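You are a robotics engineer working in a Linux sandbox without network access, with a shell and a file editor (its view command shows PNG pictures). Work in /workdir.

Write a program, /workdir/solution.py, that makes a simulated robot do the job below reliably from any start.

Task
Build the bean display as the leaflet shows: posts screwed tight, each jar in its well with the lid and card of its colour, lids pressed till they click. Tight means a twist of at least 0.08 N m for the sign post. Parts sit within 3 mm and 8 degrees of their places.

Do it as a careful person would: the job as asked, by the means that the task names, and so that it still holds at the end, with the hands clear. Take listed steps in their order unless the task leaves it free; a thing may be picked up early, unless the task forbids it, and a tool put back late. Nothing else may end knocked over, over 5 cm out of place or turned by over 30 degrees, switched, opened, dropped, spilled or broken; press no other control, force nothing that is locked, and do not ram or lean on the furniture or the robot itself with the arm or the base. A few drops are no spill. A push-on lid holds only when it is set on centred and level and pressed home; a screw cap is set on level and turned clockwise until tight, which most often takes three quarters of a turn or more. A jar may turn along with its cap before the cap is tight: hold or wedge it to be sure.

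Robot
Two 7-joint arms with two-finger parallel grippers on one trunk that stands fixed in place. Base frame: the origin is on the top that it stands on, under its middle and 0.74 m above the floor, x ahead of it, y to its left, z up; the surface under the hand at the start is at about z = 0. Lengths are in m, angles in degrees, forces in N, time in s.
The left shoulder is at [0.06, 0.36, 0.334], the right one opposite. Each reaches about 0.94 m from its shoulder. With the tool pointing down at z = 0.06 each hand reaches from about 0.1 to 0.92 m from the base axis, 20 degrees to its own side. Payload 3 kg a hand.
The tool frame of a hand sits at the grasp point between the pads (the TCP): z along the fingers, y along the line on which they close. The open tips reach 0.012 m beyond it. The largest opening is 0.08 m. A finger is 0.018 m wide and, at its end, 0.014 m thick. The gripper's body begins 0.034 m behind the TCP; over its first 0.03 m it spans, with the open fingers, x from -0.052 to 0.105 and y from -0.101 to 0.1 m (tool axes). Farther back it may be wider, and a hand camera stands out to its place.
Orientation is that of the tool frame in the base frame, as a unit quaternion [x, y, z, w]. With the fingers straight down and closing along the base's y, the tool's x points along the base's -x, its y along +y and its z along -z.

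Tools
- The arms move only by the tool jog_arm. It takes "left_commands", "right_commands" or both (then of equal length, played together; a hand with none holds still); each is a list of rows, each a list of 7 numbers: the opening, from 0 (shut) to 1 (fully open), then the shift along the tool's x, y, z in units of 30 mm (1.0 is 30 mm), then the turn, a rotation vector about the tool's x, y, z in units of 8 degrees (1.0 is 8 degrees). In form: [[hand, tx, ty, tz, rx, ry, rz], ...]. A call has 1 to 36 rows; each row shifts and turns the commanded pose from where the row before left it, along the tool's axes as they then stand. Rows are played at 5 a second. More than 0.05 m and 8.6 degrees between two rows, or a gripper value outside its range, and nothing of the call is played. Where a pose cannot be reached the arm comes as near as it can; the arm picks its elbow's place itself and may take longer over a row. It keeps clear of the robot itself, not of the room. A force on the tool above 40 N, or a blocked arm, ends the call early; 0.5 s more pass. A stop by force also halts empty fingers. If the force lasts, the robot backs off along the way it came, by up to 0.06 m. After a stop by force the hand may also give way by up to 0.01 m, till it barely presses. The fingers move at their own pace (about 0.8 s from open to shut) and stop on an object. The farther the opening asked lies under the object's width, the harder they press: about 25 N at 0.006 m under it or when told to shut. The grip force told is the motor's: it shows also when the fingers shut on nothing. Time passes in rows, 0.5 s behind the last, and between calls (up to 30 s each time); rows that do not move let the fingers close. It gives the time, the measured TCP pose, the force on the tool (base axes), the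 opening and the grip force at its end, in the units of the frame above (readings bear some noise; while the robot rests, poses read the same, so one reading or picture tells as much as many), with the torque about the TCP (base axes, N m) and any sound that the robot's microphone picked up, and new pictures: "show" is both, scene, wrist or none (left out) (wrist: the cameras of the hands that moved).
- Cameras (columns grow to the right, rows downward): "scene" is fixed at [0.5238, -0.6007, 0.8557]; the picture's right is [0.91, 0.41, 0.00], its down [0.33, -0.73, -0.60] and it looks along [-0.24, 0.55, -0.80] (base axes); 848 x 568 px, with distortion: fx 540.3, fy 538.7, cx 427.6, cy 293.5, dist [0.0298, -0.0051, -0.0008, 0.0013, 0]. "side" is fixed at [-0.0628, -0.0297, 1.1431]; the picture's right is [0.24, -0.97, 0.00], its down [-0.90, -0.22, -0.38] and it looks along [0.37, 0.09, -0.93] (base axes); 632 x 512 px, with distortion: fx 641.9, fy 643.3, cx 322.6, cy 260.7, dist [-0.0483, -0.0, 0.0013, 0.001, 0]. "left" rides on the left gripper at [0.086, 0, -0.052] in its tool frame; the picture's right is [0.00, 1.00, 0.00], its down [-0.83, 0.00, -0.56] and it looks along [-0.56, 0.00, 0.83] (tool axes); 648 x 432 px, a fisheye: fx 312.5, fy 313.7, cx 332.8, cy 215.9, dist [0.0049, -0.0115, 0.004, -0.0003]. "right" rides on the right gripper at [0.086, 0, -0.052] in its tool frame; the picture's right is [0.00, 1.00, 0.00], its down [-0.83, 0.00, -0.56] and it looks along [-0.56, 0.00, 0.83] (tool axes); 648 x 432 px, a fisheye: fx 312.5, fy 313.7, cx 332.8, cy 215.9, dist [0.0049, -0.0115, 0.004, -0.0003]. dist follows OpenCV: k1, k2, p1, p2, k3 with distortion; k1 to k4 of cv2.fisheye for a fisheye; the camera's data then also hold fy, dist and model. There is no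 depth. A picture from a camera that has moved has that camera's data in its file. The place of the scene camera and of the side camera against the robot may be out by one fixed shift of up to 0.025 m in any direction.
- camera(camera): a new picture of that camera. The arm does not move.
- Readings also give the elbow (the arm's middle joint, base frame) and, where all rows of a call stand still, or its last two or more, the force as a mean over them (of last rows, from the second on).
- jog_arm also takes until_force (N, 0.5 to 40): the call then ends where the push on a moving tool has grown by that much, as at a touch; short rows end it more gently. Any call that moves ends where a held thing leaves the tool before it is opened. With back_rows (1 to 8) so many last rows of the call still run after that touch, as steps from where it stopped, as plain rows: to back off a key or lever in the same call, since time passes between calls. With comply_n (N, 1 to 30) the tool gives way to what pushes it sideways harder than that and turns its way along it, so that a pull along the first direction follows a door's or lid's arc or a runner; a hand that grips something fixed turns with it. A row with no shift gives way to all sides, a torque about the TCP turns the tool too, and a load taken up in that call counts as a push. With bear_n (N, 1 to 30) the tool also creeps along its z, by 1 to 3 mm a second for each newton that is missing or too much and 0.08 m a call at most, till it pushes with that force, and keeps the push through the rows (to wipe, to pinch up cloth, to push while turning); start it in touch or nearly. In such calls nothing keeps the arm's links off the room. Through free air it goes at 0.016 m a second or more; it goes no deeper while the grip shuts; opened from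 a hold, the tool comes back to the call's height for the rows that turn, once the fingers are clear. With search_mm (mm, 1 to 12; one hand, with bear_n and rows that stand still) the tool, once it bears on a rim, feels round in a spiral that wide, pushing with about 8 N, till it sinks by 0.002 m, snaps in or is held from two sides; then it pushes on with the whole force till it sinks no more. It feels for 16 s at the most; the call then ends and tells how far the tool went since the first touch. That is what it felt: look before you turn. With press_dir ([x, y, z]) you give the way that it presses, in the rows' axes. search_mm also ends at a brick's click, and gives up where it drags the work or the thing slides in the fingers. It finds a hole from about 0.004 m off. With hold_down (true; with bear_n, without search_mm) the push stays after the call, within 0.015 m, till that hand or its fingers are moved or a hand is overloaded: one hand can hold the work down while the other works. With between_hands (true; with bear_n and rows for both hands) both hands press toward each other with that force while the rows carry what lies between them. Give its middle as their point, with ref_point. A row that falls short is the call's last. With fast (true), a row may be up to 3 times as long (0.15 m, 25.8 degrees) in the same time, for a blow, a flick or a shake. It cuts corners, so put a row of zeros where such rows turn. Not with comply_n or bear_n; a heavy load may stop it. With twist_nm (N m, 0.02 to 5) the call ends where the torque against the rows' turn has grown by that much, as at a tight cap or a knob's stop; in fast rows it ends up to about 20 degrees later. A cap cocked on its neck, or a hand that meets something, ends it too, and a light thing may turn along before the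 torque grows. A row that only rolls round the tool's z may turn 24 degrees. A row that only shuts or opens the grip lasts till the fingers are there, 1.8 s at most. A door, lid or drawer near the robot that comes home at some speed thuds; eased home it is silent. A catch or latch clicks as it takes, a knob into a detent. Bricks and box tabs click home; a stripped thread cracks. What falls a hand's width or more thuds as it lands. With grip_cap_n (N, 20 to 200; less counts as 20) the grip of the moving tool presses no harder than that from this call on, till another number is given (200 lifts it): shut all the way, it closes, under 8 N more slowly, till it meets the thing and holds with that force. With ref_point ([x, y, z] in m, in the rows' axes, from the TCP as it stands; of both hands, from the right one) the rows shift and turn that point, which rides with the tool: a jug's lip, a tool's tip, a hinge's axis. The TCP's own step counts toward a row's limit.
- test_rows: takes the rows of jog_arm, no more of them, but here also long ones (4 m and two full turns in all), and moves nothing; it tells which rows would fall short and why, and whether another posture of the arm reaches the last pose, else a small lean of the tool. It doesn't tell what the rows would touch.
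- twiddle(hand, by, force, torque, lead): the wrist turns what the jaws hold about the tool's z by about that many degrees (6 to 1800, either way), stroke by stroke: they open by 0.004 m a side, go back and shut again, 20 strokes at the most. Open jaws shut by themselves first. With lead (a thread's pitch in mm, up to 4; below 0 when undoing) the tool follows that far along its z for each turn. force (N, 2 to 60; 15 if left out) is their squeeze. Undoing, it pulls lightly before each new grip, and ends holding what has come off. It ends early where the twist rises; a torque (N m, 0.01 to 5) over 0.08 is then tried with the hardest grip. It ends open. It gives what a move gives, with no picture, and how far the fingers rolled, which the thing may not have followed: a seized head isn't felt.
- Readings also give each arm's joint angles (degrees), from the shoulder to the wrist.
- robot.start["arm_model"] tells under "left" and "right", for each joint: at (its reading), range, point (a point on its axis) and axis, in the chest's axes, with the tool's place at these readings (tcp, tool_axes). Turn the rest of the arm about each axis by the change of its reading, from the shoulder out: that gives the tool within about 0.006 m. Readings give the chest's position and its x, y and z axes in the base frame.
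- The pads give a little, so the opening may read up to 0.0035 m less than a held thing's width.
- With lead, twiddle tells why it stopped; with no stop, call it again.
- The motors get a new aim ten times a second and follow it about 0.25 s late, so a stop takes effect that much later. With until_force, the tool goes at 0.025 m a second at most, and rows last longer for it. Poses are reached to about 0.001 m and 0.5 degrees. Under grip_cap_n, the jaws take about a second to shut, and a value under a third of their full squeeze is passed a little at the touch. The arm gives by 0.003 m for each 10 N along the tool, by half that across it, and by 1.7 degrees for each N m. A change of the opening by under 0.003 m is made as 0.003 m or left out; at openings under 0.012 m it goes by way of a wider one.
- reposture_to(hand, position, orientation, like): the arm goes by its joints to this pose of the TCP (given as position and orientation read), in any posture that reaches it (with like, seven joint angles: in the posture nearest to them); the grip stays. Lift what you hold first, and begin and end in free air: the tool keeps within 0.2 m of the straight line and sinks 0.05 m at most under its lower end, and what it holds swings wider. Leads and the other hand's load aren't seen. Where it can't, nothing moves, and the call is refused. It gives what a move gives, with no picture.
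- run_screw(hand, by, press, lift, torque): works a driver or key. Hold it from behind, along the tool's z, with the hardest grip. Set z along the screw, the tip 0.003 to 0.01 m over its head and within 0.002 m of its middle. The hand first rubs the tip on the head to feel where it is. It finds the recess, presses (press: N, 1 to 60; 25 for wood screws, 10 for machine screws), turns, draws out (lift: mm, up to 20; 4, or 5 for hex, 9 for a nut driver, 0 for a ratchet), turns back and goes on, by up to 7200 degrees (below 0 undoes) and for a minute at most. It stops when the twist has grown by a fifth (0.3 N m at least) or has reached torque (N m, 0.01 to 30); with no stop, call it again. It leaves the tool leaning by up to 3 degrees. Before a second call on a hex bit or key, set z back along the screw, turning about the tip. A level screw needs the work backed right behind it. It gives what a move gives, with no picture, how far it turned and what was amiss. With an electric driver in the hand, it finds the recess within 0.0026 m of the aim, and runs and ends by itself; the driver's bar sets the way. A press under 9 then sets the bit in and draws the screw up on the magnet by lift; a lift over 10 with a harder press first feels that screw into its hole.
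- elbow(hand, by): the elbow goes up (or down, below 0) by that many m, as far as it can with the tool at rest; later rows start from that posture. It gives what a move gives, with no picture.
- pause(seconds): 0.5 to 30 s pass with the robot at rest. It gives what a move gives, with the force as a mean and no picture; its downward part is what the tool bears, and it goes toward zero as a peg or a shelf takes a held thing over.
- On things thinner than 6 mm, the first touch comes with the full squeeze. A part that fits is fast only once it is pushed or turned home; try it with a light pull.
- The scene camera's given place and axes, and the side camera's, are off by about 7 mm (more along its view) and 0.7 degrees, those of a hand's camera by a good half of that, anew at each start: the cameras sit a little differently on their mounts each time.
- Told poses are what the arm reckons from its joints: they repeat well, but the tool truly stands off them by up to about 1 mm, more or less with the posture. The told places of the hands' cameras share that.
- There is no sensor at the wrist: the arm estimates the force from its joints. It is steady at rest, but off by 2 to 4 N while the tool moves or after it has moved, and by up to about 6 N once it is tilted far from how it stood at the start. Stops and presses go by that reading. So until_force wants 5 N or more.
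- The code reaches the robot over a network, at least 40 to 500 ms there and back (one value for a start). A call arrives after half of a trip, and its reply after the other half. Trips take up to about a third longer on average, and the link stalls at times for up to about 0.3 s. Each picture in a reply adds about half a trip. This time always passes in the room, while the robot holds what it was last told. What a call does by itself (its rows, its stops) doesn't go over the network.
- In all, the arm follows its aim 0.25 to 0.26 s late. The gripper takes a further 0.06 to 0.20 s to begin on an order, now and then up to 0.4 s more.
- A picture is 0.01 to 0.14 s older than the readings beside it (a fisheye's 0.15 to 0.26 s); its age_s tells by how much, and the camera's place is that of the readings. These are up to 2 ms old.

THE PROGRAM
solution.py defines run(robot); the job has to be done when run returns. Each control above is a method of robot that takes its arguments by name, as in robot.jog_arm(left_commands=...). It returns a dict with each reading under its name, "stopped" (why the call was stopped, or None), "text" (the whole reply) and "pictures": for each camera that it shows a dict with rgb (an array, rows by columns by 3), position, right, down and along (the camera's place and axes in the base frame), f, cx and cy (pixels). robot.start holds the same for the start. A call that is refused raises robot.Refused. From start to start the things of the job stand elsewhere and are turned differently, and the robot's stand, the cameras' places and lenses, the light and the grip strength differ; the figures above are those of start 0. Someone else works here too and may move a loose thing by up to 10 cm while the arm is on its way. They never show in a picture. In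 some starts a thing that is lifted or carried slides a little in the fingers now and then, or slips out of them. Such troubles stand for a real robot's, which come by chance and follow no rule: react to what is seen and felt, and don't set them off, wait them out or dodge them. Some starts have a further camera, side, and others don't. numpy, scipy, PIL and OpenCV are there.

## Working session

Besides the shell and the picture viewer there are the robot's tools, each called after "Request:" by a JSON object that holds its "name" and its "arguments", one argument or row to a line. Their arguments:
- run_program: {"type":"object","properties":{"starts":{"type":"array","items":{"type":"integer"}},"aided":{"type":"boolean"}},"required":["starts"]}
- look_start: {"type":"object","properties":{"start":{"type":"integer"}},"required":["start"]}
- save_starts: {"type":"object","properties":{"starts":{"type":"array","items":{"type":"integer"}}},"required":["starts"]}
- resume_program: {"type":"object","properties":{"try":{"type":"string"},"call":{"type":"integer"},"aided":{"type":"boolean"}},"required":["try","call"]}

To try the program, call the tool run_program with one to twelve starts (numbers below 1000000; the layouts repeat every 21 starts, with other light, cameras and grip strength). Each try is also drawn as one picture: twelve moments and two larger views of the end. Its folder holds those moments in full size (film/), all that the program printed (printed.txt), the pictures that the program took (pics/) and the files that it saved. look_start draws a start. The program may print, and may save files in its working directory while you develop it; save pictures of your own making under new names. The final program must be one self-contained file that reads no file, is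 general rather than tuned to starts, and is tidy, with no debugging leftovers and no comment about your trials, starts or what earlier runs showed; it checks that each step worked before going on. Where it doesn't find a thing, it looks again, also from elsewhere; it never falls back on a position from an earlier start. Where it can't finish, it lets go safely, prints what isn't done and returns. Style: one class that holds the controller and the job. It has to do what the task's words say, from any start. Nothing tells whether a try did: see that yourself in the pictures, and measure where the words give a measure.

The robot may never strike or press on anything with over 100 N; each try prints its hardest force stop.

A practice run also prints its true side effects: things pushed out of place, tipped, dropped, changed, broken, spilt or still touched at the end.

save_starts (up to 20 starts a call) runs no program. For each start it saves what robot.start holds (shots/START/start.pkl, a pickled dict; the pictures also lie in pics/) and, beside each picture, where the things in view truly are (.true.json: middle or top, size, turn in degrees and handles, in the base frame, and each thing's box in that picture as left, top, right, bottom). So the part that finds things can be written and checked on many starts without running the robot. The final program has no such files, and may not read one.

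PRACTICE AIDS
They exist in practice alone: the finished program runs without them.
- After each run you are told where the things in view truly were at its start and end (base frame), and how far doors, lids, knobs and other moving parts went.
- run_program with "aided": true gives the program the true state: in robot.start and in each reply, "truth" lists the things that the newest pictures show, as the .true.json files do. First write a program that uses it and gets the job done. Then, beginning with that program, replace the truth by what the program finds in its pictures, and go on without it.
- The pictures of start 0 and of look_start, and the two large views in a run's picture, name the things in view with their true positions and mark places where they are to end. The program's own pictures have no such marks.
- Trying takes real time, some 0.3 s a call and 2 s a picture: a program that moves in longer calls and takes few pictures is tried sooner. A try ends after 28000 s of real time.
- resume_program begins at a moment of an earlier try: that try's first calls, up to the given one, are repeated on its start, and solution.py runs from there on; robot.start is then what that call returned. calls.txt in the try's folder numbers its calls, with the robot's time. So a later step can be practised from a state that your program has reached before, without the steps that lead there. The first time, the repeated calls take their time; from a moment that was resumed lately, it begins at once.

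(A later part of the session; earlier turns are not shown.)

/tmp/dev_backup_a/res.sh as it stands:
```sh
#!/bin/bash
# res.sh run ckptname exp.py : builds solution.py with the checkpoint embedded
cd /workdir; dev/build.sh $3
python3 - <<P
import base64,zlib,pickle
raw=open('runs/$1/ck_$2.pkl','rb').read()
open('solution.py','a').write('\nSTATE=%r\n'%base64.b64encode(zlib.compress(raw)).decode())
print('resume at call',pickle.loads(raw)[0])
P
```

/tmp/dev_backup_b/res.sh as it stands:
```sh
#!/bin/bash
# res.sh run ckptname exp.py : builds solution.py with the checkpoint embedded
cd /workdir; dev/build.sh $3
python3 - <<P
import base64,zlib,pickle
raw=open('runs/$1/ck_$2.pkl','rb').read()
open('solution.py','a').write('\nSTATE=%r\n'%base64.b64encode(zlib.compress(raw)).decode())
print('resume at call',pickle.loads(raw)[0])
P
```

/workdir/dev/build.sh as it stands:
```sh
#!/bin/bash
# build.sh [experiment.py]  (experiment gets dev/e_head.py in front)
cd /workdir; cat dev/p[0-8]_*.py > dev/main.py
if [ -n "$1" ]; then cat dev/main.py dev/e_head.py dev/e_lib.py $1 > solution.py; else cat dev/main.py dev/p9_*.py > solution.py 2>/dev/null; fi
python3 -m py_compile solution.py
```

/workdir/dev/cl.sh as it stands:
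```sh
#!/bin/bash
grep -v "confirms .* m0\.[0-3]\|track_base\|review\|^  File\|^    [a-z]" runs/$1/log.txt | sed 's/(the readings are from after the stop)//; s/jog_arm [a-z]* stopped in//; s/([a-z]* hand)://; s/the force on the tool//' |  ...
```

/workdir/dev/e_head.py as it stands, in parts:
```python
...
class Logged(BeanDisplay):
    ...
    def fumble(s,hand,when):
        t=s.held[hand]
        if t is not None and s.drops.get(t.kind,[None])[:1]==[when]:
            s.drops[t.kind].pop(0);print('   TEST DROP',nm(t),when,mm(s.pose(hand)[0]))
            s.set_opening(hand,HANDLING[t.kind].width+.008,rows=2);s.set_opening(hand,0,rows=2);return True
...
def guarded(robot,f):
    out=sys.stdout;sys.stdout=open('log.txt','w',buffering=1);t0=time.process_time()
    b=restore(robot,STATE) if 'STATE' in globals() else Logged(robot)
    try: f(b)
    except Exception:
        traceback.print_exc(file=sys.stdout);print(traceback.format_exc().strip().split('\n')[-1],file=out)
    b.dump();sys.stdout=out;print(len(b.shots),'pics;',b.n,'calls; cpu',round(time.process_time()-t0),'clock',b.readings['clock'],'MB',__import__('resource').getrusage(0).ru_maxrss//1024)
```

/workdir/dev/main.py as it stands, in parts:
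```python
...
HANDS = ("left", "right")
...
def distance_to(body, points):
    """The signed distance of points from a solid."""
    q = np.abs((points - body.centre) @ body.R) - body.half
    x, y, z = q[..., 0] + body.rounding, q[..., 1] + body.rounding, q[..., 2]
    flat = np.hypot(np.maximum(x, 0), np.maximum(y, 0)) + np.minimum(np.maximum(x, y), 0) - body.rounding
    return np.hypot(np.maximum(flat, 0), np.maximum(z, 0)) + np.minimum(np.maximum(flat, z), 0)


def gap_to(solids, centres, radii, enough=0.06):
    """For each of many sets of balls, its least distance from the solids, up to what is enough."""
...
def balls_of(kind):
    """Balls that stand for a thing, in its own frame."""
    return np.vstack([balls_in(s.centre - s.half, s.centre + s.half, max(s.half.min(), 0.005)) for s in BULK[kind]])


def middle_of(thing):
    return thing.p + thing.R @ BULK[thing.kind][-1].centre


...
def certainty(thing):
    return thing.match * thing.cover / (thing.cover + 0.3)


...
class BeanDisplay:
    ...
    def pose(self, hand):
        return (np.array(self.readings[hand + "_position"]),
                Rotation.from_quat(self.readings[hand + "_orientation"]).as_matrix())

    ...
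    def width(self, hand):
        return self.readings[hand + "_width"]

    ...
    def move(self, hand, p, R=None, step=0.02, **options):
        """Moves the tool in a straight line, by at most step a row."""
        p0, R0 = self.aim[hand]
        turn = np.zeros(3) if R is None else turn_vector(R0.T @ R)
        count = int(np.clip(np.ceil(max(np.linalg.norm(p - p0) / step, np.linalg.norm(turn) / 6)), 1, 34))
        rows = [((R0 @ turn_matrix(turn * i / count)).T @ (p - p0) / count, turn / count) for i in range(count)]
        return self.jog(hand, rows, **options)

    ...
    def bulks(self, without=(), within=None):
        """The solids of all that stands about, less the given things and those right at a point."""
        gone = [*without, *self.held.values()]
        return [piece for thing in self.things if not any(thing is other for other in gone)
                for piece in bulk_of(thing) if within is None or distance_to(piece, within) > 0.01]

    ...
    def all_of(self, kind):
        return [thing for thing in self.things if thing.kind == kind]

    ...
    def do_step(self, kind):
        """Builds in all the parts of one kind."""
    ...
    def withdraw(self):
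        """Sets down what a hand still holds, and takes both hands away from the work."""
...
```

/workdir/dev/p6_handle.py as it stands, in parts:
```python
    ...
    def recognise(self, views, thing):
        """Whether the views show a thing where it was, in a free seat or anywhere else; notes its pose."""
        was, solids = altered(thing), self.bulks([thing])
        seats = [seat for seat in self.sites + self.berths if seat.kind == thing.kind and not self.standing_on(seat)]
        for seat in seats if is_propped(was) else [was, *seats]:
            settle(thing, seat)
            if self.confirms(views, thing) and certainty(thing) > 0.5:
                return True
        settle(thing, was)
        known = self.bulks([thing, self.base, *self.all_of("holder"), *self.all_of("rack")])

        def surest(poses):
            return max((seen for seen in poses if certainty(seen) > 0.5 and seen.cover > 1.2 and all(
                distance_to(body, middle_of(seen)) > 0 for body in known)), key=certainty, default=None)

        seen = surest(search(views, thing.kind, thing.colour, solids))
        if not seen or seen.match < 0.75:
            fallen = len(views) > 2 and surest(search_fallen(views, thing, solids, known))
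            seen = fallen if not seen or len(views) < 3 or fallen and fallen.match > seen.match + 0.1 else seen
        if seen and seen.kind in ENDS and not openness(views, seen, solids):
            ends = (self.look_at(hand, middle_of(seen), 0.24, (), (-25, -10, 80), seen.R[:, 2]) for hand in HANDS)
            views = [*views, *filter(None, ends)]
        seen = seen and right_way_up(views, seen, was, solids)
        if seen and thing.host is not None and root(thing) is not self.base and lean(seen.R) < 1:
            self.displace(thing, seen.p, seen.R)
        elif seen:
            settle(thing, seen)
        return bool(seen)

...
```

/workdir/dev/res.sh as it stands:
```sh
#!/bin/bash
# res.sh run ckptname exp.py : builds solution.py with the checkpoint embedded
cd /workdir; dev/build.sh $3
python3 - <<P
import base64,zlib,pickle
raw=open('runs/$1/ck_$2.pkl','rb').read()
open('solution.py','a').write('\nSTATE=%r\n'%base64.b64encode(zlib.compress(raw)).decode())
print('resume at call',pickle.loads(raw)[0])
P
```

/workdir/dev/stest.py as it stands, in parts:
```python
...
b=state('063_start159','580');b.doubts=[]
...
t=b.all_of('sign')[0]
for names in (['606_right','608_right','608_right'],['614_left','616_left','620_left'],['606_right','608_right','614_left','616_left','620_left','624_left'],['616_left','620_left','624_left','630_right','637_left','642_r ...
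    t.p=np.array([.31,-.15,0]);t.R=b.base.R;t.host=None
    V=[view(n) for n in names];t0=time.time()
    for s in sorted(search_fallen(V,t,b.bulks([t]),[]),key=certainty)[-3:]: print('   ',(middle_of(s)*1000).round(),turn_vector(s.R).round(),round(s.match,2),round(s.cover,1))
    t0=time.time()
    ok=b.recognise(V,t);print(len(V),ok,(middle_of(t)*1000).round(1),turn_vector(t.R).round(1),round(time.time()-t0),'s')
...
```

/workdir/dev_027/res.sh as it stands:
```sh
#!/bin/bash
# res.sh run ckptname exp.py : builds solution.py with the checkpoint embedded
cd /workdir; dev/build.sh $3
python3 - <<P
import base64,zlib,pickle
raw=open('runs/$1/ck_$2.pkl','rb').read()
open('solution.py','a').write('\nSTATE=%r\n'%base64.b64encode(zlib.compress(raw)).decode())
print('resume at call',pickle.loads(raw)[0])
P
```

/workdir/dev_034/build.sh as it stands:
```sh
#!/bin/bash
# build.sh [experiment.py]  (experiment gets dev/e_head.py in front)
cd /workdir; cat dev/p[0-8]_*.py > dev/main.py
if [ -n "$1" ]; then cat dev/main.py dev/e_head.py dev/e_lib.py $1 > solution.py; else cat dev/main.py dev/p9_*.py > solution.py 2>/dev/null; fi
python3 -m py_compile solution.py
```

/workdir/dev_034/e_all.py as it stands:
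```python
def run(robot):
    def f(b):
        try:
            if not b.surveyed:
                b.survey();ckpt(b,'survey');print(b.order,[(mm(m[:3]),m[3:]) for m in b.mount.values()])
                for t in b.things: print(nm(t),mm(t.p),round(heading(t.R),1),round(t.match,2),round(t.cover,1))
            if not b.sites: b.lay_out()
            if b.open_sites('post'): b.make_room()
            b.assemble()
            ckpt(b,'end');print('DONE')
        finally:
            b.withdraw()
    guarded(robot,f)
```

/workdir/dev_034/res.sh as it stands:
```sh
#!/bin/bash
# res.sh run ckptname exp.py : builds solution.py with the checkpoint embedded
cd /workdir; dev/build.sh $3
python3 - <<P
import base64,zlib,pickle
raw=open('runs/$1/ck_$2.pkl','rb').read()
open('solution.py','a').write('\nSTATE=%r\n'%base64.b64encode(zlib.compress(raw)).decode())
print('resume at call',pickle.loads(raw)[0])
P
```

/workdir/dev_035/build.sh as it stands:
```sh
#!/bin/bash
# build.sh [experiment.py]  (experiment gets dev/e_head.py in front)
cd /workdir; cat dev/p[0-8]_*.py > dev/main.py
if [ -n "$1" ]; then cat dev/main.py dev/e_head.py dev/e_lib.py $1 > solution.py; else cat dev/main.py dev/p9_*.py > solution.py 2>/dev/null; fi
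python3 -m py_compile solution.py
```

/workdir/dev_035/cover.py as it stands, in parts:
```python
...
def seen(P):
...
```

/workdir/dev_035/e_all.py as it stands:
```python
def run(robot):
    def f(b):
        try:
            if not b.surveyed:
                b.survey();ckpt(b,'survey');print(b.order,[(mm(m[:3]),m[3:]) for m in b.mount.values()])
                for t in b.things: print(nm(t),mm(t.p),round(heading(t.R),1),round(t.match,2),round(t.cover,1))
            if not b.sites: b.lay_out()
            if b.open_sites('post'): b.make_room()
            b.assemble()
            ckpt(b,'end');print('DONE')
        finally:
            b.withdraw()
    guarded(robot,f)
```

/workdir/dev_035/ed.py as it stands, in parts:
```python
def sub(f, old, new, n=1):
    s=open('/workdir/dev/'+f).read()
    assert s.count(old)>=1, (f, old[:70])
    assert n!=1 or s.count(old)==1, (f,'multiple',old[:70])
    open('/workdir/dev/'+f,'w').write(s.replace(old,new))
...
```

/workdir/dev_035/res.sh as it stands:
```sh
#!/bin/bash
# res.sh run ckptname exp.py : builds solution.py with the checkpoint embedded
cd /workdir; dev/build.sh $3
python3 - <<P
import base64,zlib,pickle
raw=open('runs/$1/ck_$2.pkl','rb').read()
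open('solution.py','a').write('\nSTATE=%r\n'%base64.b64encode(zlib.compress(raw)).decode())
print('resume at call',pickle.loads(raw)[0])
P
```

```bash
cd /workdir && dev/build.sh dev/e_all.py && cd dev && python3 - <<'P'
s=open('stest.py').read()
s=s.replace("round(s.match,2),round(s.cover,1))\n    t0","round(s.match,2),round(s.cover,1),'gap',gp(s))\n    t0")
s=s.replace("for names in (","""print([(u.kind,u.p.round(3)) for u in b.things if u.kind=='leaflet'])
known=b.bulks([t,b.base,*b.all_of('holder'),*b.all_of('rack')])
def gp(s):
    B=balls_of('sign');return (gap_to(known,(s.p+B[:,:3]@s.R.T)[None],B[:,3])*1000).round(),round(1000*min(distance_to(k,middle_of(s)) for k in known))
for names in (""")
open('stest.py','w').write(s)
P
time python3 stest.py
```

```text
[('leaflet', array([ 0.52, -0.21,  0.  ]))]
    [198. -21. 130.] [-7. 70. -1.] 0.6 1.1 gap (array([52.]), 64)
    [ 294. -101.  175.] [ -3. -82.   5.] 0.68 1.2 gap (array([-12.]), 94)
    [ 307. -148.  190.] [-5. -1.  2.] 0.72 1.4 gap (array([-6.]), 112)
3 True [ 306.7 -148.3  189.8] [-5.  -1.   1.6] 14 s
  confirms True 0.7124985784236628 1.396551724137931
  plan ('right', np.float64(1.2286510504116483))
    [ 261. -144.  139.] [  2.  -4. -16.] 0.65 2.1 gap (array([-7.]), 58)
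    [ 261. -144.  139.] [  2.  -4. -16.] 0.65 2.1 gap (array([-7.]), 58)
    [ 261. -144.  139.] [  2.  -4. -16.] 0.66 2.1 gap (array([-7.]), 58)
3 True [ 260.8 -144.   138.8] [  2.1  -4.3 -15.5] 14 s
  confirms True 0.6542843812921347 2.094827586206897
  plan ('left', np.float64(1.5148224733657154))
    [ 260. -144.  139.] [  2.  -2. -15.] 0.47 3.6 gap (array([-7.]), 59)
    [ 550. -225.   27.] [-2. 90.  2.] 0.57 2.1 gap (array([-13.]), 4)
    [ 551. -252.   27.] [-2. 90.  2.] 0.59 2.0 gap (array([-12.]), 4)
6 True [ 551.3 -252.3   27. ] [-1.9 90.   1.9] 16 s
  confirms True 0.59136725521029 2.0
  plan None
    [ 550. -225.   27.] [-2. 90.  2.] 0.61 1.7 gap (array([-12.]), 4)
    [ 259. -144.  139.] [  3.  -1. -15.] 0.63 3.6 gap (array([-7.]), 59)
    [ 259. -144.  139.] [  3.  -1. -15.] 0.63 3.6 gap (array([-7.]), 59)
6 True [ 259.4 -144.   139.3] [  2.5  -1.1 -15.4] 15 s
  confirms True 0.6379376542287067 3.646551724137931
  plan ('left', np.float64(1.3392036047836031))
real	1m59.287s
user	1m58.913s
sys	0m0.413s
```

```bash
cd /workdir/dev && grep -n "SIGN_HALF *=" p1_geom.py; python3 - <<'P'
from ed import *
sub('p6_handle.py','''        known = self.bulks([thing, self.base, *self.all_of("holder"), *self.all_of("rack")])

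        def surest(poses):
            return max((seen for seen in poses if certainty(seen) > 0.5 and seen.cover > 1.2 and all(
                distance_to(body, middle_of(seen)) > 0 for body in known)), key=certainty, default=None)
''','''        known = self.bulks([thing, self.base, *self.all_of("holder"), *self.all_of("rack")])
        room = 0.015 * (thing.kind == "sign")

        def surest(poses):
            return max((seen for seen in poses if certainty(seen) > 0.5 and seen.cover > 1.2 and all(
                distance_to(body, middle_of(seen)) > room for body in known)), key=certainty, default=None)
''')
P
sed -n 135,369p p6_handle.py
```

```text
49:CARD_HALF, SIGN_HALF = (0.002, 0.028, 0.023), (0.009, 0.18, 0.0225)
    def confirms(self, views, thing):
        """Whether the views show a thing about where it is thought to be; if so, its place is brought up to date."""
        seen = self.sight(views, thing, sliding(thing, 0.003), 0.005)
        if seen.match > 0.45 and seen.cover > 0.15:
            thing.p, thing.R = seen.p, seen.R
        thing.match, thing.cover = seen.match, seen.cover
        return seen.match > 0.45 and seen.cover > 0.15

    def holds(self, hand, kind):
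        """Whether a thing is still between the shut fingers, if only by a narrower part."""
        return self.width(hand) > 0.8 * HANDLING[kind].width - 0.002

    def sight_load(self, hand, views, site):
        """Measures how a held thing sits between the fingers; whether it had slid in them."""
        thing, (tcp, axes) = self.held[hand], self.pose(hand)
        seen, before = self.sight_askew(views, thing, hand, site), thing.grip
        if seen.match > 0.4:
            thing.grip = altered(before, p=(seen.p - tcp) @ axes, R=axes.T @ seen.R)
        self.in_hands()
        slid = apart(thing.grip, before) >= SLID
        if slid:
            self.report(f"the {name_of(thing)} has slid in the fingers")
        return slid

    # ----------------------------------------------------------------------- taking and letting go

    def descend(self, thing, stance):
        """Goes down from above a thing to its grip; back up, and False, if something is in the way."""
        hand, (p, R) = stance.hand, tool_at(thing, stance.grip, stance.turn)
        if not self.move(hand, p + 0.03 * UP, R, step=0.012, until_force=10)["stopped"]:
            self.move(hand, p, R, step=0.004, until_force=9)
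        arrived = np.linalg.norm(self.pose(hand)[0] - p) < 0.003
        if not arrived:
            self.rise(hand, thing.kind)
        return arrived

    def scoop(self, card, stance):
        """Brings a finger under a card that juts out, so far that it just misses the table as it shuts."""
        if not self.descend(tipped_up(card), stance):
            return False
        p, R = self.pose(stance.hand)
        tips = p + np.array([[0.009, 0, 0.012], [-0.009, 0, 0.012]]) @ R.T
        shift = (self.table.edge - 0.003 - max(tips[:, 0] - tips[:, 2] * R[0, 1] / R[2, 1])) * EX
        self.move(stance.hand, self.aim[stance.hand][0] + shift, step=0.004, until_force=9)
        card.p = tipped_up(card).p + shift
        return True

    def reach(self, thing, stance):
        """Brings the open fingers round a thing; False if it isn't there or they don't get there."""
        hand, self.stance = stance.hand, stance
        self.set_opening(hand, max(stance.grip.width + stance.play, NARROWEST))
        if self.travel(hand, stance.above):
            views = [self.look(hand)]
            if not self.confirms(views, thing):
                views += filter(None, [self.watch(hand, [thing])])
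                if not self.confirms(views, thing) and thing.cover > 0.3:
                    return False
            if self.scoop(thing, stance) if stance.play == SCOOP_PLAY else self.descend(thing, stance):
                return True
        self.balked[hand].append(stance.above)
        return False

    def take(self, thing, stance):
        """Grips the thing between the fingers and lifts it; False if it was not caught."""
        hand, opening = stance.hand, self.opening[stance.hand]
        self.set_opening(hand, 0, rows=2)
        if abs(self.width(hand) - stance.grip.width + 0.0005) < 0.0025:
            tcp, axes = self.pose(hand)
            thing.grip = altered(stance.grip, p=np.where(EY, stance.grip.p, (thing.p - tcp) @ axes))
            thing.origin = altered(thing, origin=None)
            self.held[hand], thing.sunk, thing.host = thing, 0.0, None
        else:
            self.set_opening(hand, opening)
        self.rise(hand, thing.kind)
        return self.held[hand] is not None

    def rise(self, hand, kind):
        steps = [0.004] * 5 + [(HANDLING[kind].depth + RISE - 0.02) / 6] * 6
        self.jog(hand, [(step * UP @ self.aim[hand][1], np.zeros(3)) for step in steps])

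    def let_go(self, hand):
        thing = self.held[hand]
        self.in_hands()
        self.held[hand] = None
        self.set_opening(hand, max(thing.grip.width + RELEASE_PLAY, NARROWEST), rows=2)
        self.rise(hand, thing.kind)

    # ------------------------------------------------------------------------------------- seating

    def set_push(self, hand, force):
        """Goes up or down by as much as the arm gives, till the tool presses on what it touches with a force."""
        for _ in range(2):
            self.jog(hand, [(GIVE * (max(self.push(hand)[2], 0) - force) * UP @ self.pose(hand)[1], np.zeros(3))])
            self.aim[hand] = self.pose(hand)

    def bear(self, hand, force, **options):
        """Presses straight down and takes the load off again; returns the height that the tool sank to."""
        self.stand(hand, 12, bear_n=force, press_dir=(-UP @ self.pose(hand)[1]).tolist(), **options)
        height = self.pose(hand)[0][2]
        self.set_push(hand, 0)
        return height

    def take_aim(self, hand, site, planned):
        """Brings the held thing over a site; returns the tool's pose that seats it, or None."""
        thing, how = self.held[hand], HANDLING[site.kind]
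        for _ in range(4):
            stances = self.putting_stances(hand, site, [thing.grip], self.solids())
            stances += [planned] if planned and apart(thing.grip, planned.grip) < SLID else []
            stances = stances or self.putting_stances(hand, altered(site, p=site.p + how.short * UP), [thing.grip],
                                                      self.solids())
            if not stances or not self.holds(hand, thing.kind):
                break
            stance = self.stance = stances[0]
            if not self.travel(hand, stance.above):
                self.balked[hand].append(stance.above)
                continue
            p, R = tool_at(site, thing.grip, stance.turn)
            self.move(hand, p + (how.depth + HOVER) * UP, R, step=0.012, until_force=10)
            views = self.observe(hand, [*self.in_hands(), site])
            if not self.holds(hand, thing.kind):
                break
            if views and not self.sight_load(hand, views, site):
                return tool_at(self.centred(site, views), thing.grip, stance.turn)
            self.rise(hand, thing.kind)
            if not views:
                self.refind_base()
        return None

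    def centred(self, site, views):
        """A site as it lies on its jar or its pin, which have some play."""
        if site.host is None or site.host.kind not in ("jar", "post"):
            return site
        host = site.host.thing
        shown = altered(host, kind="pin") if host.kind == "post" else host
        seen = fit(views, shown, sliding(host, 0.001), 0.003, self.screens(host))
        return altered(site, p=np.r_[(seen if seen.match > 0.5 and seen.cover > 0.3 else host).p[:2], site.p[2]])

    def lower(self, hand, site, p, R):
        """Lowers the held thing into its seat, feeling round where it is caught; whether it got in."""
        how = HANDLING[site.kind]
        end = p + CARD_SLIDE * UP if site.kind == "card" else p - 0.002 * UP
        enough = max(end[2], p[2]) + how.short
        for peck in PECKS if site.kind == "post" else PECKS[:1]:
            aside = midway([site], R[:, 1])[1] @ peck
            self.move(hand, p + aside + (how.depth + 0.003) * UP, R, step=0.004, until_force=12)
            if not self.holds(hand, site.kind):
                return False
            touched = self.move(hand, end + aside, R, step=0.0015, until_force=7)["stopped"]
            height = self.pose(hand)[0][2]
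            if height < enough or not touched or not self.holds(hand, site.kind):
                break
        on_rim = touched and enough < height < p[2] + how.depth + 0.004
        if on_rim and site.kind != "post" and site.host and self.holds(hand, site.kind):
            height = self.bear(hand, 8, search_mm=3)
            if site.kind == "card" and height < end[2]:
                self.move(hand, np.r_[self.aim[hand][0][:2], end[2]], step=0.003)
        return height < enough and self.holds(hand, site.kind)

    def seen_in(self, hand, site):
        """Whether the pictures, too, have the held thing in its seat."""
        views = self.observe(hand, [*self.in_hands(), site])
        if views:
            self.sight_load(hand, views, site)
        return is_in(self.held[hand], site)

    def screw(self, hand):
        """Turns the post between the fingers until it is tight; whether it is."""
        self.give_way(self.mate(hand), self.joints(hand))
        start, rolled, tight = self.pose(hand)[0], 0.0, False
        for force, torque in ((20, 1.2), (20, 1.2), (60, 1.05), (60, 1.05)):
            reply = self.call("twiddle", hand=hand, by=1.25 * THREAD_TURN - min(rolled, THREAD_TURN), force=force,
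                              torque=torque * TIGHT, lead=THREAD_PITCH)
            self.aim[hand], self.opening[hand] = self.pose(hand), self.width(hand)
            rolled += reply.get("fingers rolled", 0)
            tight = "torque asked" in str(reply["stopped"])
            if tight and rolled > 0.9 * THREAD_TURN:
                break
            self.move(hand, np.r_[start[:2], self.aim[hand][0][2]])
        if tight:
            self.call("twiddle", hand=hand, by=40, force=20, torque=1.6 * TIGHT)
            self.aim[hand], self.opening[hand] = self.pose(hand), self.width(hand)
        return tight

    def snapped(self):
        return "snap" in self.heard or "click" in self.heard

    def click(self, hand):
        """Presses the held lid slowly, harder and harder, until it is heard to snap on; whether it was."""
        for force in CLICK_FORCES:
            self.move(hand, self.aim[hand][0] - (GIVE * force + 0.006) * UP, step=0.0006, until_force=force)
            self.set_push(hand, 0)
            if self.snapped():
                return True
        return False

    def press_home(self, hand, card):
        """Pushes a card down with the shut fingertips, as near its middle as they can get; whether it is home."""
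        self.set_opening(hand, 0)
        R = self.aim[hand][1]
        tip = R @ [-0.009 * np.sign(R[2, 0].round(1)), 0, 0.012]
        shifts = np.array([0, 1, -1, 2, -2, 3, -3, 4, -4]) * 0.006
        goals = card.p + 2 * CARD_HALF[2] * UP - tip + shifts[:, None] * card.R[:, 1]
        gaps = np.min([self.hand_gap(self.load_balls(hand), goals + rise * UP, np.tile(R, (len(goals), 1, 1)),
                                     self.solids([card])) for rise in (0, 0.015, 0.03, 0.05)], 0)
        goal = goals[np.argmax(np.minimum(gaps, 0.003) - 0.01 * np.abs(shifts))]
        self.move(hand, np.r_[goal[:2], self.aim[hand][0][2]], until_force=10)
        self.move(hand, goal + 0.016 * UP, step=0.012, until_force=10)
        touched = self.move(hand, goal - 0.004 * UP, step=0.0012, until_force=6)["stopped"]
        height = self.pose(hand)[0][2]
        if touched and height > goal[2] + 0.002:
            height = self.bear(hand, 14)
        self.rise(hand, "card")
        return bool(touched) and height < goal[2] + 0.0025

    def put(self, hand, site, planned=None):
        """Seats the held thing on a site, makes it fast where that is its place, and lets go."""
        thing, self.heard = self.held[hand], ""
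        final = any(site is other for other in self.sites)
        for _ in range(4):
            aim = self.take_aim(hand, site, planned)
            if aim is None:
                return False
            seated = self.lower(hand, site, *aim) and self.seen_in(hand, site)
            if final and site.kind == "lid":
                seated = self.snapped() or seated and self.click(hand)
            if seated:
                if final and site.kind == "post" and apart(thing.grip, grips_for("post")[0]) < SLID:
                    site.tight = self.screw(hand)
                self.let_go(hand)
                settle(thing, site)
                thing.parked = not final and thing.kind == "post" and site.host is not None
                return True
            self.rise(hand, site.kind)
        self.balked[hand].append(self.stance.above)
        return False
```

```bash
cd /workdir/dev && sed -n 225,397p p7_job.py; cat p9_run.py
```

```text
            hand, altered(jar, kind="well"), grips_for("well")[:1], 0, self.solids([self.base]))]
        for stance in sorted(stances, key=lambda stance: stance.cost):
            if self.travel(stance.hand, stance.above):
                self.set_opening(stance.hand, HANDLING["well"].width)
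                if self.track_base(self.look(stance.hand)) and self.descend(altered(jar, kind="well"), stance):
                    self.drag(stance.hand, self.base, shift)
                    self.rise(stance.hand, "well")
                return self.refind_base()

    def make_room(self):
        """Slides the base off where the robot itself keeps the hands from a slot, and clears its surroundings."""
        still, origin, slots = np.zeros(3), self.base.p, self.open_sites("card")
        for jar, slot in 2 * list(zip(self.open_sites("jar"), slots)):
            length = min(SHIFT, MOST_SHIFT - np.linalg.norm(self.base.p - origin))
            if length > 0.01 and self.slot_cost(slot, still) > AWKWARD_SLOT:
                shifts, cramped = self.slides(self.base, slot.p, length)
                costs = cramped + [max(self.slot_cost(other, shift) for other in slots) for shift in shifts]
                self.clear_ahead(shifts[costs.argmin()])
                self.slide_base(jar, shifts[costs.argmin()])
        self.clear_ahead(still)

    def slide_rack(self):
        """Where the robot itself keeps the hands from a card, slides the rack off by another card."""
        pairs = [(card, site) for site in self.open_sites("card") for card in self.parts_for(site)]
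        stuck = [card for card, site in pairs if not (
            self.plan(card, site, self.solids([card])) or self.relay(card, site, *2 * [self.solids([card])]))]
        handles = [(card, self.easiest_stance(card, grips_for("card"), self.solids([card])))
                   for card, _ in pairs if stuck and card.host is stuck[0].host]
        for card, stance in sorted((pair for pair in handles if pair[1]), key=lambda pair: pair[1].cost):
            if self.reach(card, stance):
                hand, opening = stance.hand, self.opening[stance.hand]
                self.set_opening(hand, 0, rows=2)
                shifts, cramped = self.slides(card.host, stuck[0].p, SHIFT)
                self.drag(hand, card.host, shifts[cramped.argmin()])
                self.set_opening(hand, opening, rows=2)
                self.rise(hand, "card")
                return

    def choose(self, sites):
        """The part to move next and its plan. The hardest goes first, while there are free seats for a relay."""
        plans = [[(thing, plan) for thing in self.parts_for(site)
                  if (plan := self.plan(thing, site, self.solids([thing])))] for site in sites]
        least = [min((plan.cost for _, plan in pairs), default=np.inf) for pairs in plans]
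        for i in np.argsort(least)[::-1]:
            for thing in self.parts_for(sites[i]) if least[i] > AWKWARD_PLAN else ():
                solids = self.solids([thing])
                plan = self.relay(thing, sites[i], solids, solids, least[i] - 1, is_fallen(thing) and not plans[i])
                if plan:
                    return thing, plan
        direct = [pair for pairs in plans for pair in pairs]

        def cost(pair):
            thing, plan = pair
            rivals = [other for rival, other in direct if rival is not thing and other.site is not plan.site]
            rest = min((other.cost for other in rivals), default=50) if thing.colour is None else -2 * plan.cost
            in_the_way = distance_to(bulk_of(self.base)[0], middle_of(thing) * [1, 1, 0]) < 0.01
            return plan.cost + rest - 100 * in_the_way

        return min(direct, key=cost, default=(None, None))

    def stow(self, hand, plan):
        """Puts the held thing back, or else down wherever its grip allows."""
        thing = self.held[hand]
        places = [(thing.origin, plan)] if lean(thing.origin.R) < 3 else []
        spares = self.spare_sites(thing, plan.site, self.solids(), is_fallen(thing.origin))
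        places += [(spare, None) for spare in spares]
        return any(self.holds(hand, thing.kind) and self.put(hand, *place) for place in places)

    def carry_out(self, thing, plan):
        """Takes a thing to the plan's site; where that fails, puts it down or finds out where it now is."""
        hand = plan.hand
        if self.reach(thing, plan) and self.take(thing, plan) and self.put(hand, plan.site, plan.put):
            return True
        if self.held[hand] is not None and self.stow(hand, plan):
            self.balked[hand].append(plan.above)
            return False
        if self.held[hand] is not None:
            if self.holds(hand, thing.kind):
                raise RuntimeError(f"the {name_of(thing)} could be neither seated nor put down")
            self.in_hands()
            self.doubts += bulk_of(lodged(thing, self.solids()), 0.01)
            self.held[hand], thing.p = None, thing.p * [1, 1, 0]
        self.relocate(thing)
        return False

    def fell_in(self, thing, plan):
        """Whether a thing that got away has dropped into its seat; if so, the hand goes back over it.

        That is not enough for a lid, which is pressed on while it is held.
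        """
        self.stance = plan.put
        return thing.kind != "lid" and is_in(thing, plan.site) and self.travel(plan.hand, plan.put.above)

    def tighten(self, post, site):
        """Grips a post that stands in its hole from straight above, and screws it tight."""
        for _ in range(3):
            stance = not site.tight and self.easiest_stance(post, grips_for("post")[:1], self.solids([post]))
            if stance and self.reach(post, stance):
                site.tight = self.screw(stance.hand)
                self.rise(stance.hand, "post")
                self.track_base(self.look(stance.hand))
        if not site.tight:
            raise RuntimeError("a post could not be screwed tight")

    def finish(self, thing, site, hand):
        """Checks a part that was just let go on its site, and screws or presses it home; whether it is."""
        views = self.observe(hand, [thing])
        seen = views and self.sight_askew(views, thing, hand, site)
        if not views:
            self.refind_base()
        if not (seen and seen.match > 0.45 and seen.cover > 0.15):
            self.relocate(thing)
            seen, views = thing, []
        if not is_in(seen, site):
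            thing.p, thing.R = seen.p, seen.R
            return False
        if site.kind == "post":
            self.tighten(thing, site)
        if site.kind == "card":
            home, high = (self.sight(views, altered(thing, p=site.p + lift * UP), sliding(thing, 0.001), 0.002)
                          for lift in (0, CARD_SLIDE))
            if seen.p[2] > site.p[2] + 0.0015 or support(home) < support(high) + 5:
                return self.travel(hand, self.stance.above) and self.press_home(hand, thing)
        return True

    def do_step(self, kind):
        """Builds in all the parts of one kind."""
        for _ in range(14):
            sites, self.doubts = self.open_sites(kind), []
            thing, plan = self.choose(sites)
            fallen = next(filter(is_fallen, self.all_of(kind)), None)
            if kind == "card" and fallen and not plan:
                thing, plan = fallen, self.salvage(fallen)
            if plan:
                seated = self.carry_out(thing, plan) or self.fell_in(thing, plan)
                if seated and any(plan.site is site for site in sites) and self.finish(thing, plan.site, plan.hand):
                    plan.site.thing = thing
            elif HANDLING[kind].turns is FLAT or not any(
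                    self.nudge(thing) for thing in self.all_of(kind) if thing.host is None):
                break
        if self.open_sites(kind):
            raise RuntimeError(f"no way was found to seat each {kind}")

    def assemble(self):
        for kind in STEPS:
            if kind == "card":
                self.slide_rack()
            self.do_step(kind)

    def withdraw(self):
        """Sets down what a hand still holds, and takes both hands away from the work."""
        for hand, thing in self.held.items():
            if thing is not None:
                for site in [thing.origin, *self.spare_sites(thing, None, self.solids())]:
                    stances = self.putting_stances(hand, site, [thing.grip], self.solids())
                    if stances and self.travel(hand, stances[0].above):
                        break
                self.move(hand, self.aim[hand][0] * [1, 1, 0], step=0.01, until_force=7)
                self.let_go(hand)
        for hand in 2 * HANDS:
            self.give_way(hand, self.joints(self.mate(hand)))

    def build(self):
        try:
            self.survey()
            self.lay_out()
            self.make_room()
            self.assemble()
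            self.report("the display is built")
        except (RuntimeError, ValueError, self.robot.Refused) as trouble:
            undone = [name_of(site) for site in self.sites if site.thing is None]
            self.report(f"stopped, as {trouble}; not built in: {', '.join(undone) or 'all parts'}")
        self.withdraw()


def run(robot):
    BeanDisplay(robot).build()
```

```bash
cd /workdir && cat > dev/sd.sh <<'S'
#!/bin/bash
# sd.sh RUN CKPT KIND MODE [dx dy]: deliberate drop test
cd /workdir; cat > dev/exp.py <<P
def run(robot):
    def f(b):
        try:
            b.readings.update(robot.start);b.aim={h:b.pose(h) for h in HANDS};b.opening={h:b.width(h) for h in HANDS};b.trail={h:[] for h in HANDS};b.watcher=None;b.drops={'$3':['$4']}
            tv=b.travel
            def travel(hand,goal,*a):
                r=tv(hand,goal,*a)
                if r and b.held[hand] is not None and b.drops['$3']==['over']:
                    b.move(hand,b.aim[hand][0]+[${5:-0},${6:-0},0])
                    b.fumble(hand,'over');return False
                return r
            Logged.travel=lambda s,*a:travel(*a)
            b.do_step('$3');print('DONE')
        finally:
            b.withdraw()
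    guarded(robot,f)
P
dev/res.sh $1 $2 dev/exp.py
S
chmod +x dev/sd.sh; dev/sd.sh 063_start159 580 sign over 0.004 0.012; ls runs/063_start159 | tr '\n' ' '
```

```text
resume at call 580
calls.txt ck_102.pkl ck_139.pkl ck_157.pkl ck_201.pkl ck_229.pkl ck_255.pkl ck_279.pkl ck_319.pkl ck_357.pkl ck_391.pkl ck_427.pkl ck_452.pkl ck_488.pkl ck_517.pkl ck_548.pkl ck_580.pkl ck_609.pkl ck_638.pkl ck_68.pkl ck_end.pkl ck_survey.pkl data.pkl film film.png log.txt more_0060.pkl more_0120.pkl pics printed.txt solution.py 
```

Request:
{"name": "resume_program", "arguments": {
  "try": "063_start159",
  "call": 580
}}

```text
start 159: the program ran to its end; ended at 1408 s after 31 calls; force stops 0; side effects: none; picture: runs/064_start159/film.png
truly, at the start (base frame, m): house blend jar middle [0.457, 0.09, 0.031], turned 124.0 degrees; house blend card middle [0.35, -0.543, 0.028], turned -63.0 degrees; highland coffee jar middle [0.456, -0.114, 0.031], turned 12.0 degrees; highland coffee card middle [0.314, -0.472, 0.028], turned -63.0 degrees; filter coffee jar middle [0.449, -0.031, 0.031], turned 24.0 degrees; filter coffee card middle [0.4, -0.518, 0.028], turned -63.0 degrees; valley coffee jar middle [0.142, 0.233, 0.031], turned 55.0 degrees; valley coffee card middle [0.364, -0.447, 0.028], turned -63.0 degrees; brass finial middle [0.078, 0.048, 0.013], turned 120.0 degrees; brass finial middle [0.119, -0.145, 0.013], turned -122.0 degrees; header sign middle [0.375, -0.192, 0.023], turned -90.0 degrees; jar lid middle [0.23, -0.498, 0.008], turned 72.0 degrees; jar lid middle [0.127, -0.212, 0.008], turned 47.0 degrees; jar lid middle [0.222, -0.415, 0.008], turned -14.0 degrees; jar lid middle [0.445, -0.233, 0.008], turned -41.0 degrees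; sign post middle [0.32, 0.148, 0.09], turned -105.0 degrees
truly, at the end (base frame, m): house blend jar middle [0.264, -0.026, 0.045], turned -129.0 degrees; house blend card middle [0.214, -0.029, 0.037], turned -88.0 degrees; highland coffee jar middle [0.267, -0.109, 0.045], turned 14.0 degrees; highland coffee card middle [0.217, -0.112, 0.037], turned 92.0 degrees; filter coffee jar middle [0.271, -0.195, 0.045], turned 26.0 degrees; filter coffee card middle [0.22, -0.196, 0.037], turned 92.0 degrees; valley coffee jar middle [0.275, -0.28, 0.045], turned 174.0 degrees; valley coffee card middle [0.224, -0.281, 0.037], turned 92.0 degrees; brass finial middle [0.078, 0.048, 0.013], turned 120.0 degrees; brass finial middle [0.119, -0.145, 0.013], turned -122.0 degrees; header sign middle [0.384, -0.121, 0.009], turned -81.0 degrees; jar lid middle [0.264, -0.026, 0.074], turned -95.0 degrees; jar lid middle [0.267, -0.109, 0.074], turned 63.0 degrees; jar lid middle [0.271, -0.195, 0.074], turned 63.0 degrees; jar lid middle [0.275, -0.28, 0.074], turned 142.0 degrees; sign post middle [0.304, 0.014, 0.1], turned -111.0 degrees
RuntimeError: no way was found to seat each sign
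5 pics; 611 calls; cpu 19 clock 1408.1 MB 158
```

```bash
cd /workdir && dev/cl.sh 064_start159
```

```text
-- ckpt 580 == sign [ 375.7 -192.     0. ] -> [ 309.8 -150.8  123. ] right pitch 0 grip [ 0.   0.  49.5] cost 4.9 t=1333 cpu=2
      #0 confirms sign m0.42 c0.70 d[1.3 1.1 0. ] r[0.  0.  0.6]
      #1 confirms sign m0.56 c1.70 d[-1.1 -0.   0. ] r[ 0.    0.   -0.12]
   TEST DROP sign over [ 313.5 -138.   284.3]
   [598] heard thud
   STOW
   RELOCATE sign
1370 s: looking for the sign
   FOUND [47.9 13.8  9. ] lean 90.0 0.11
   CARRY_OUT FAILED
Traceback (most recent call last):
RuntimeError: no way was found to seat each sign
```

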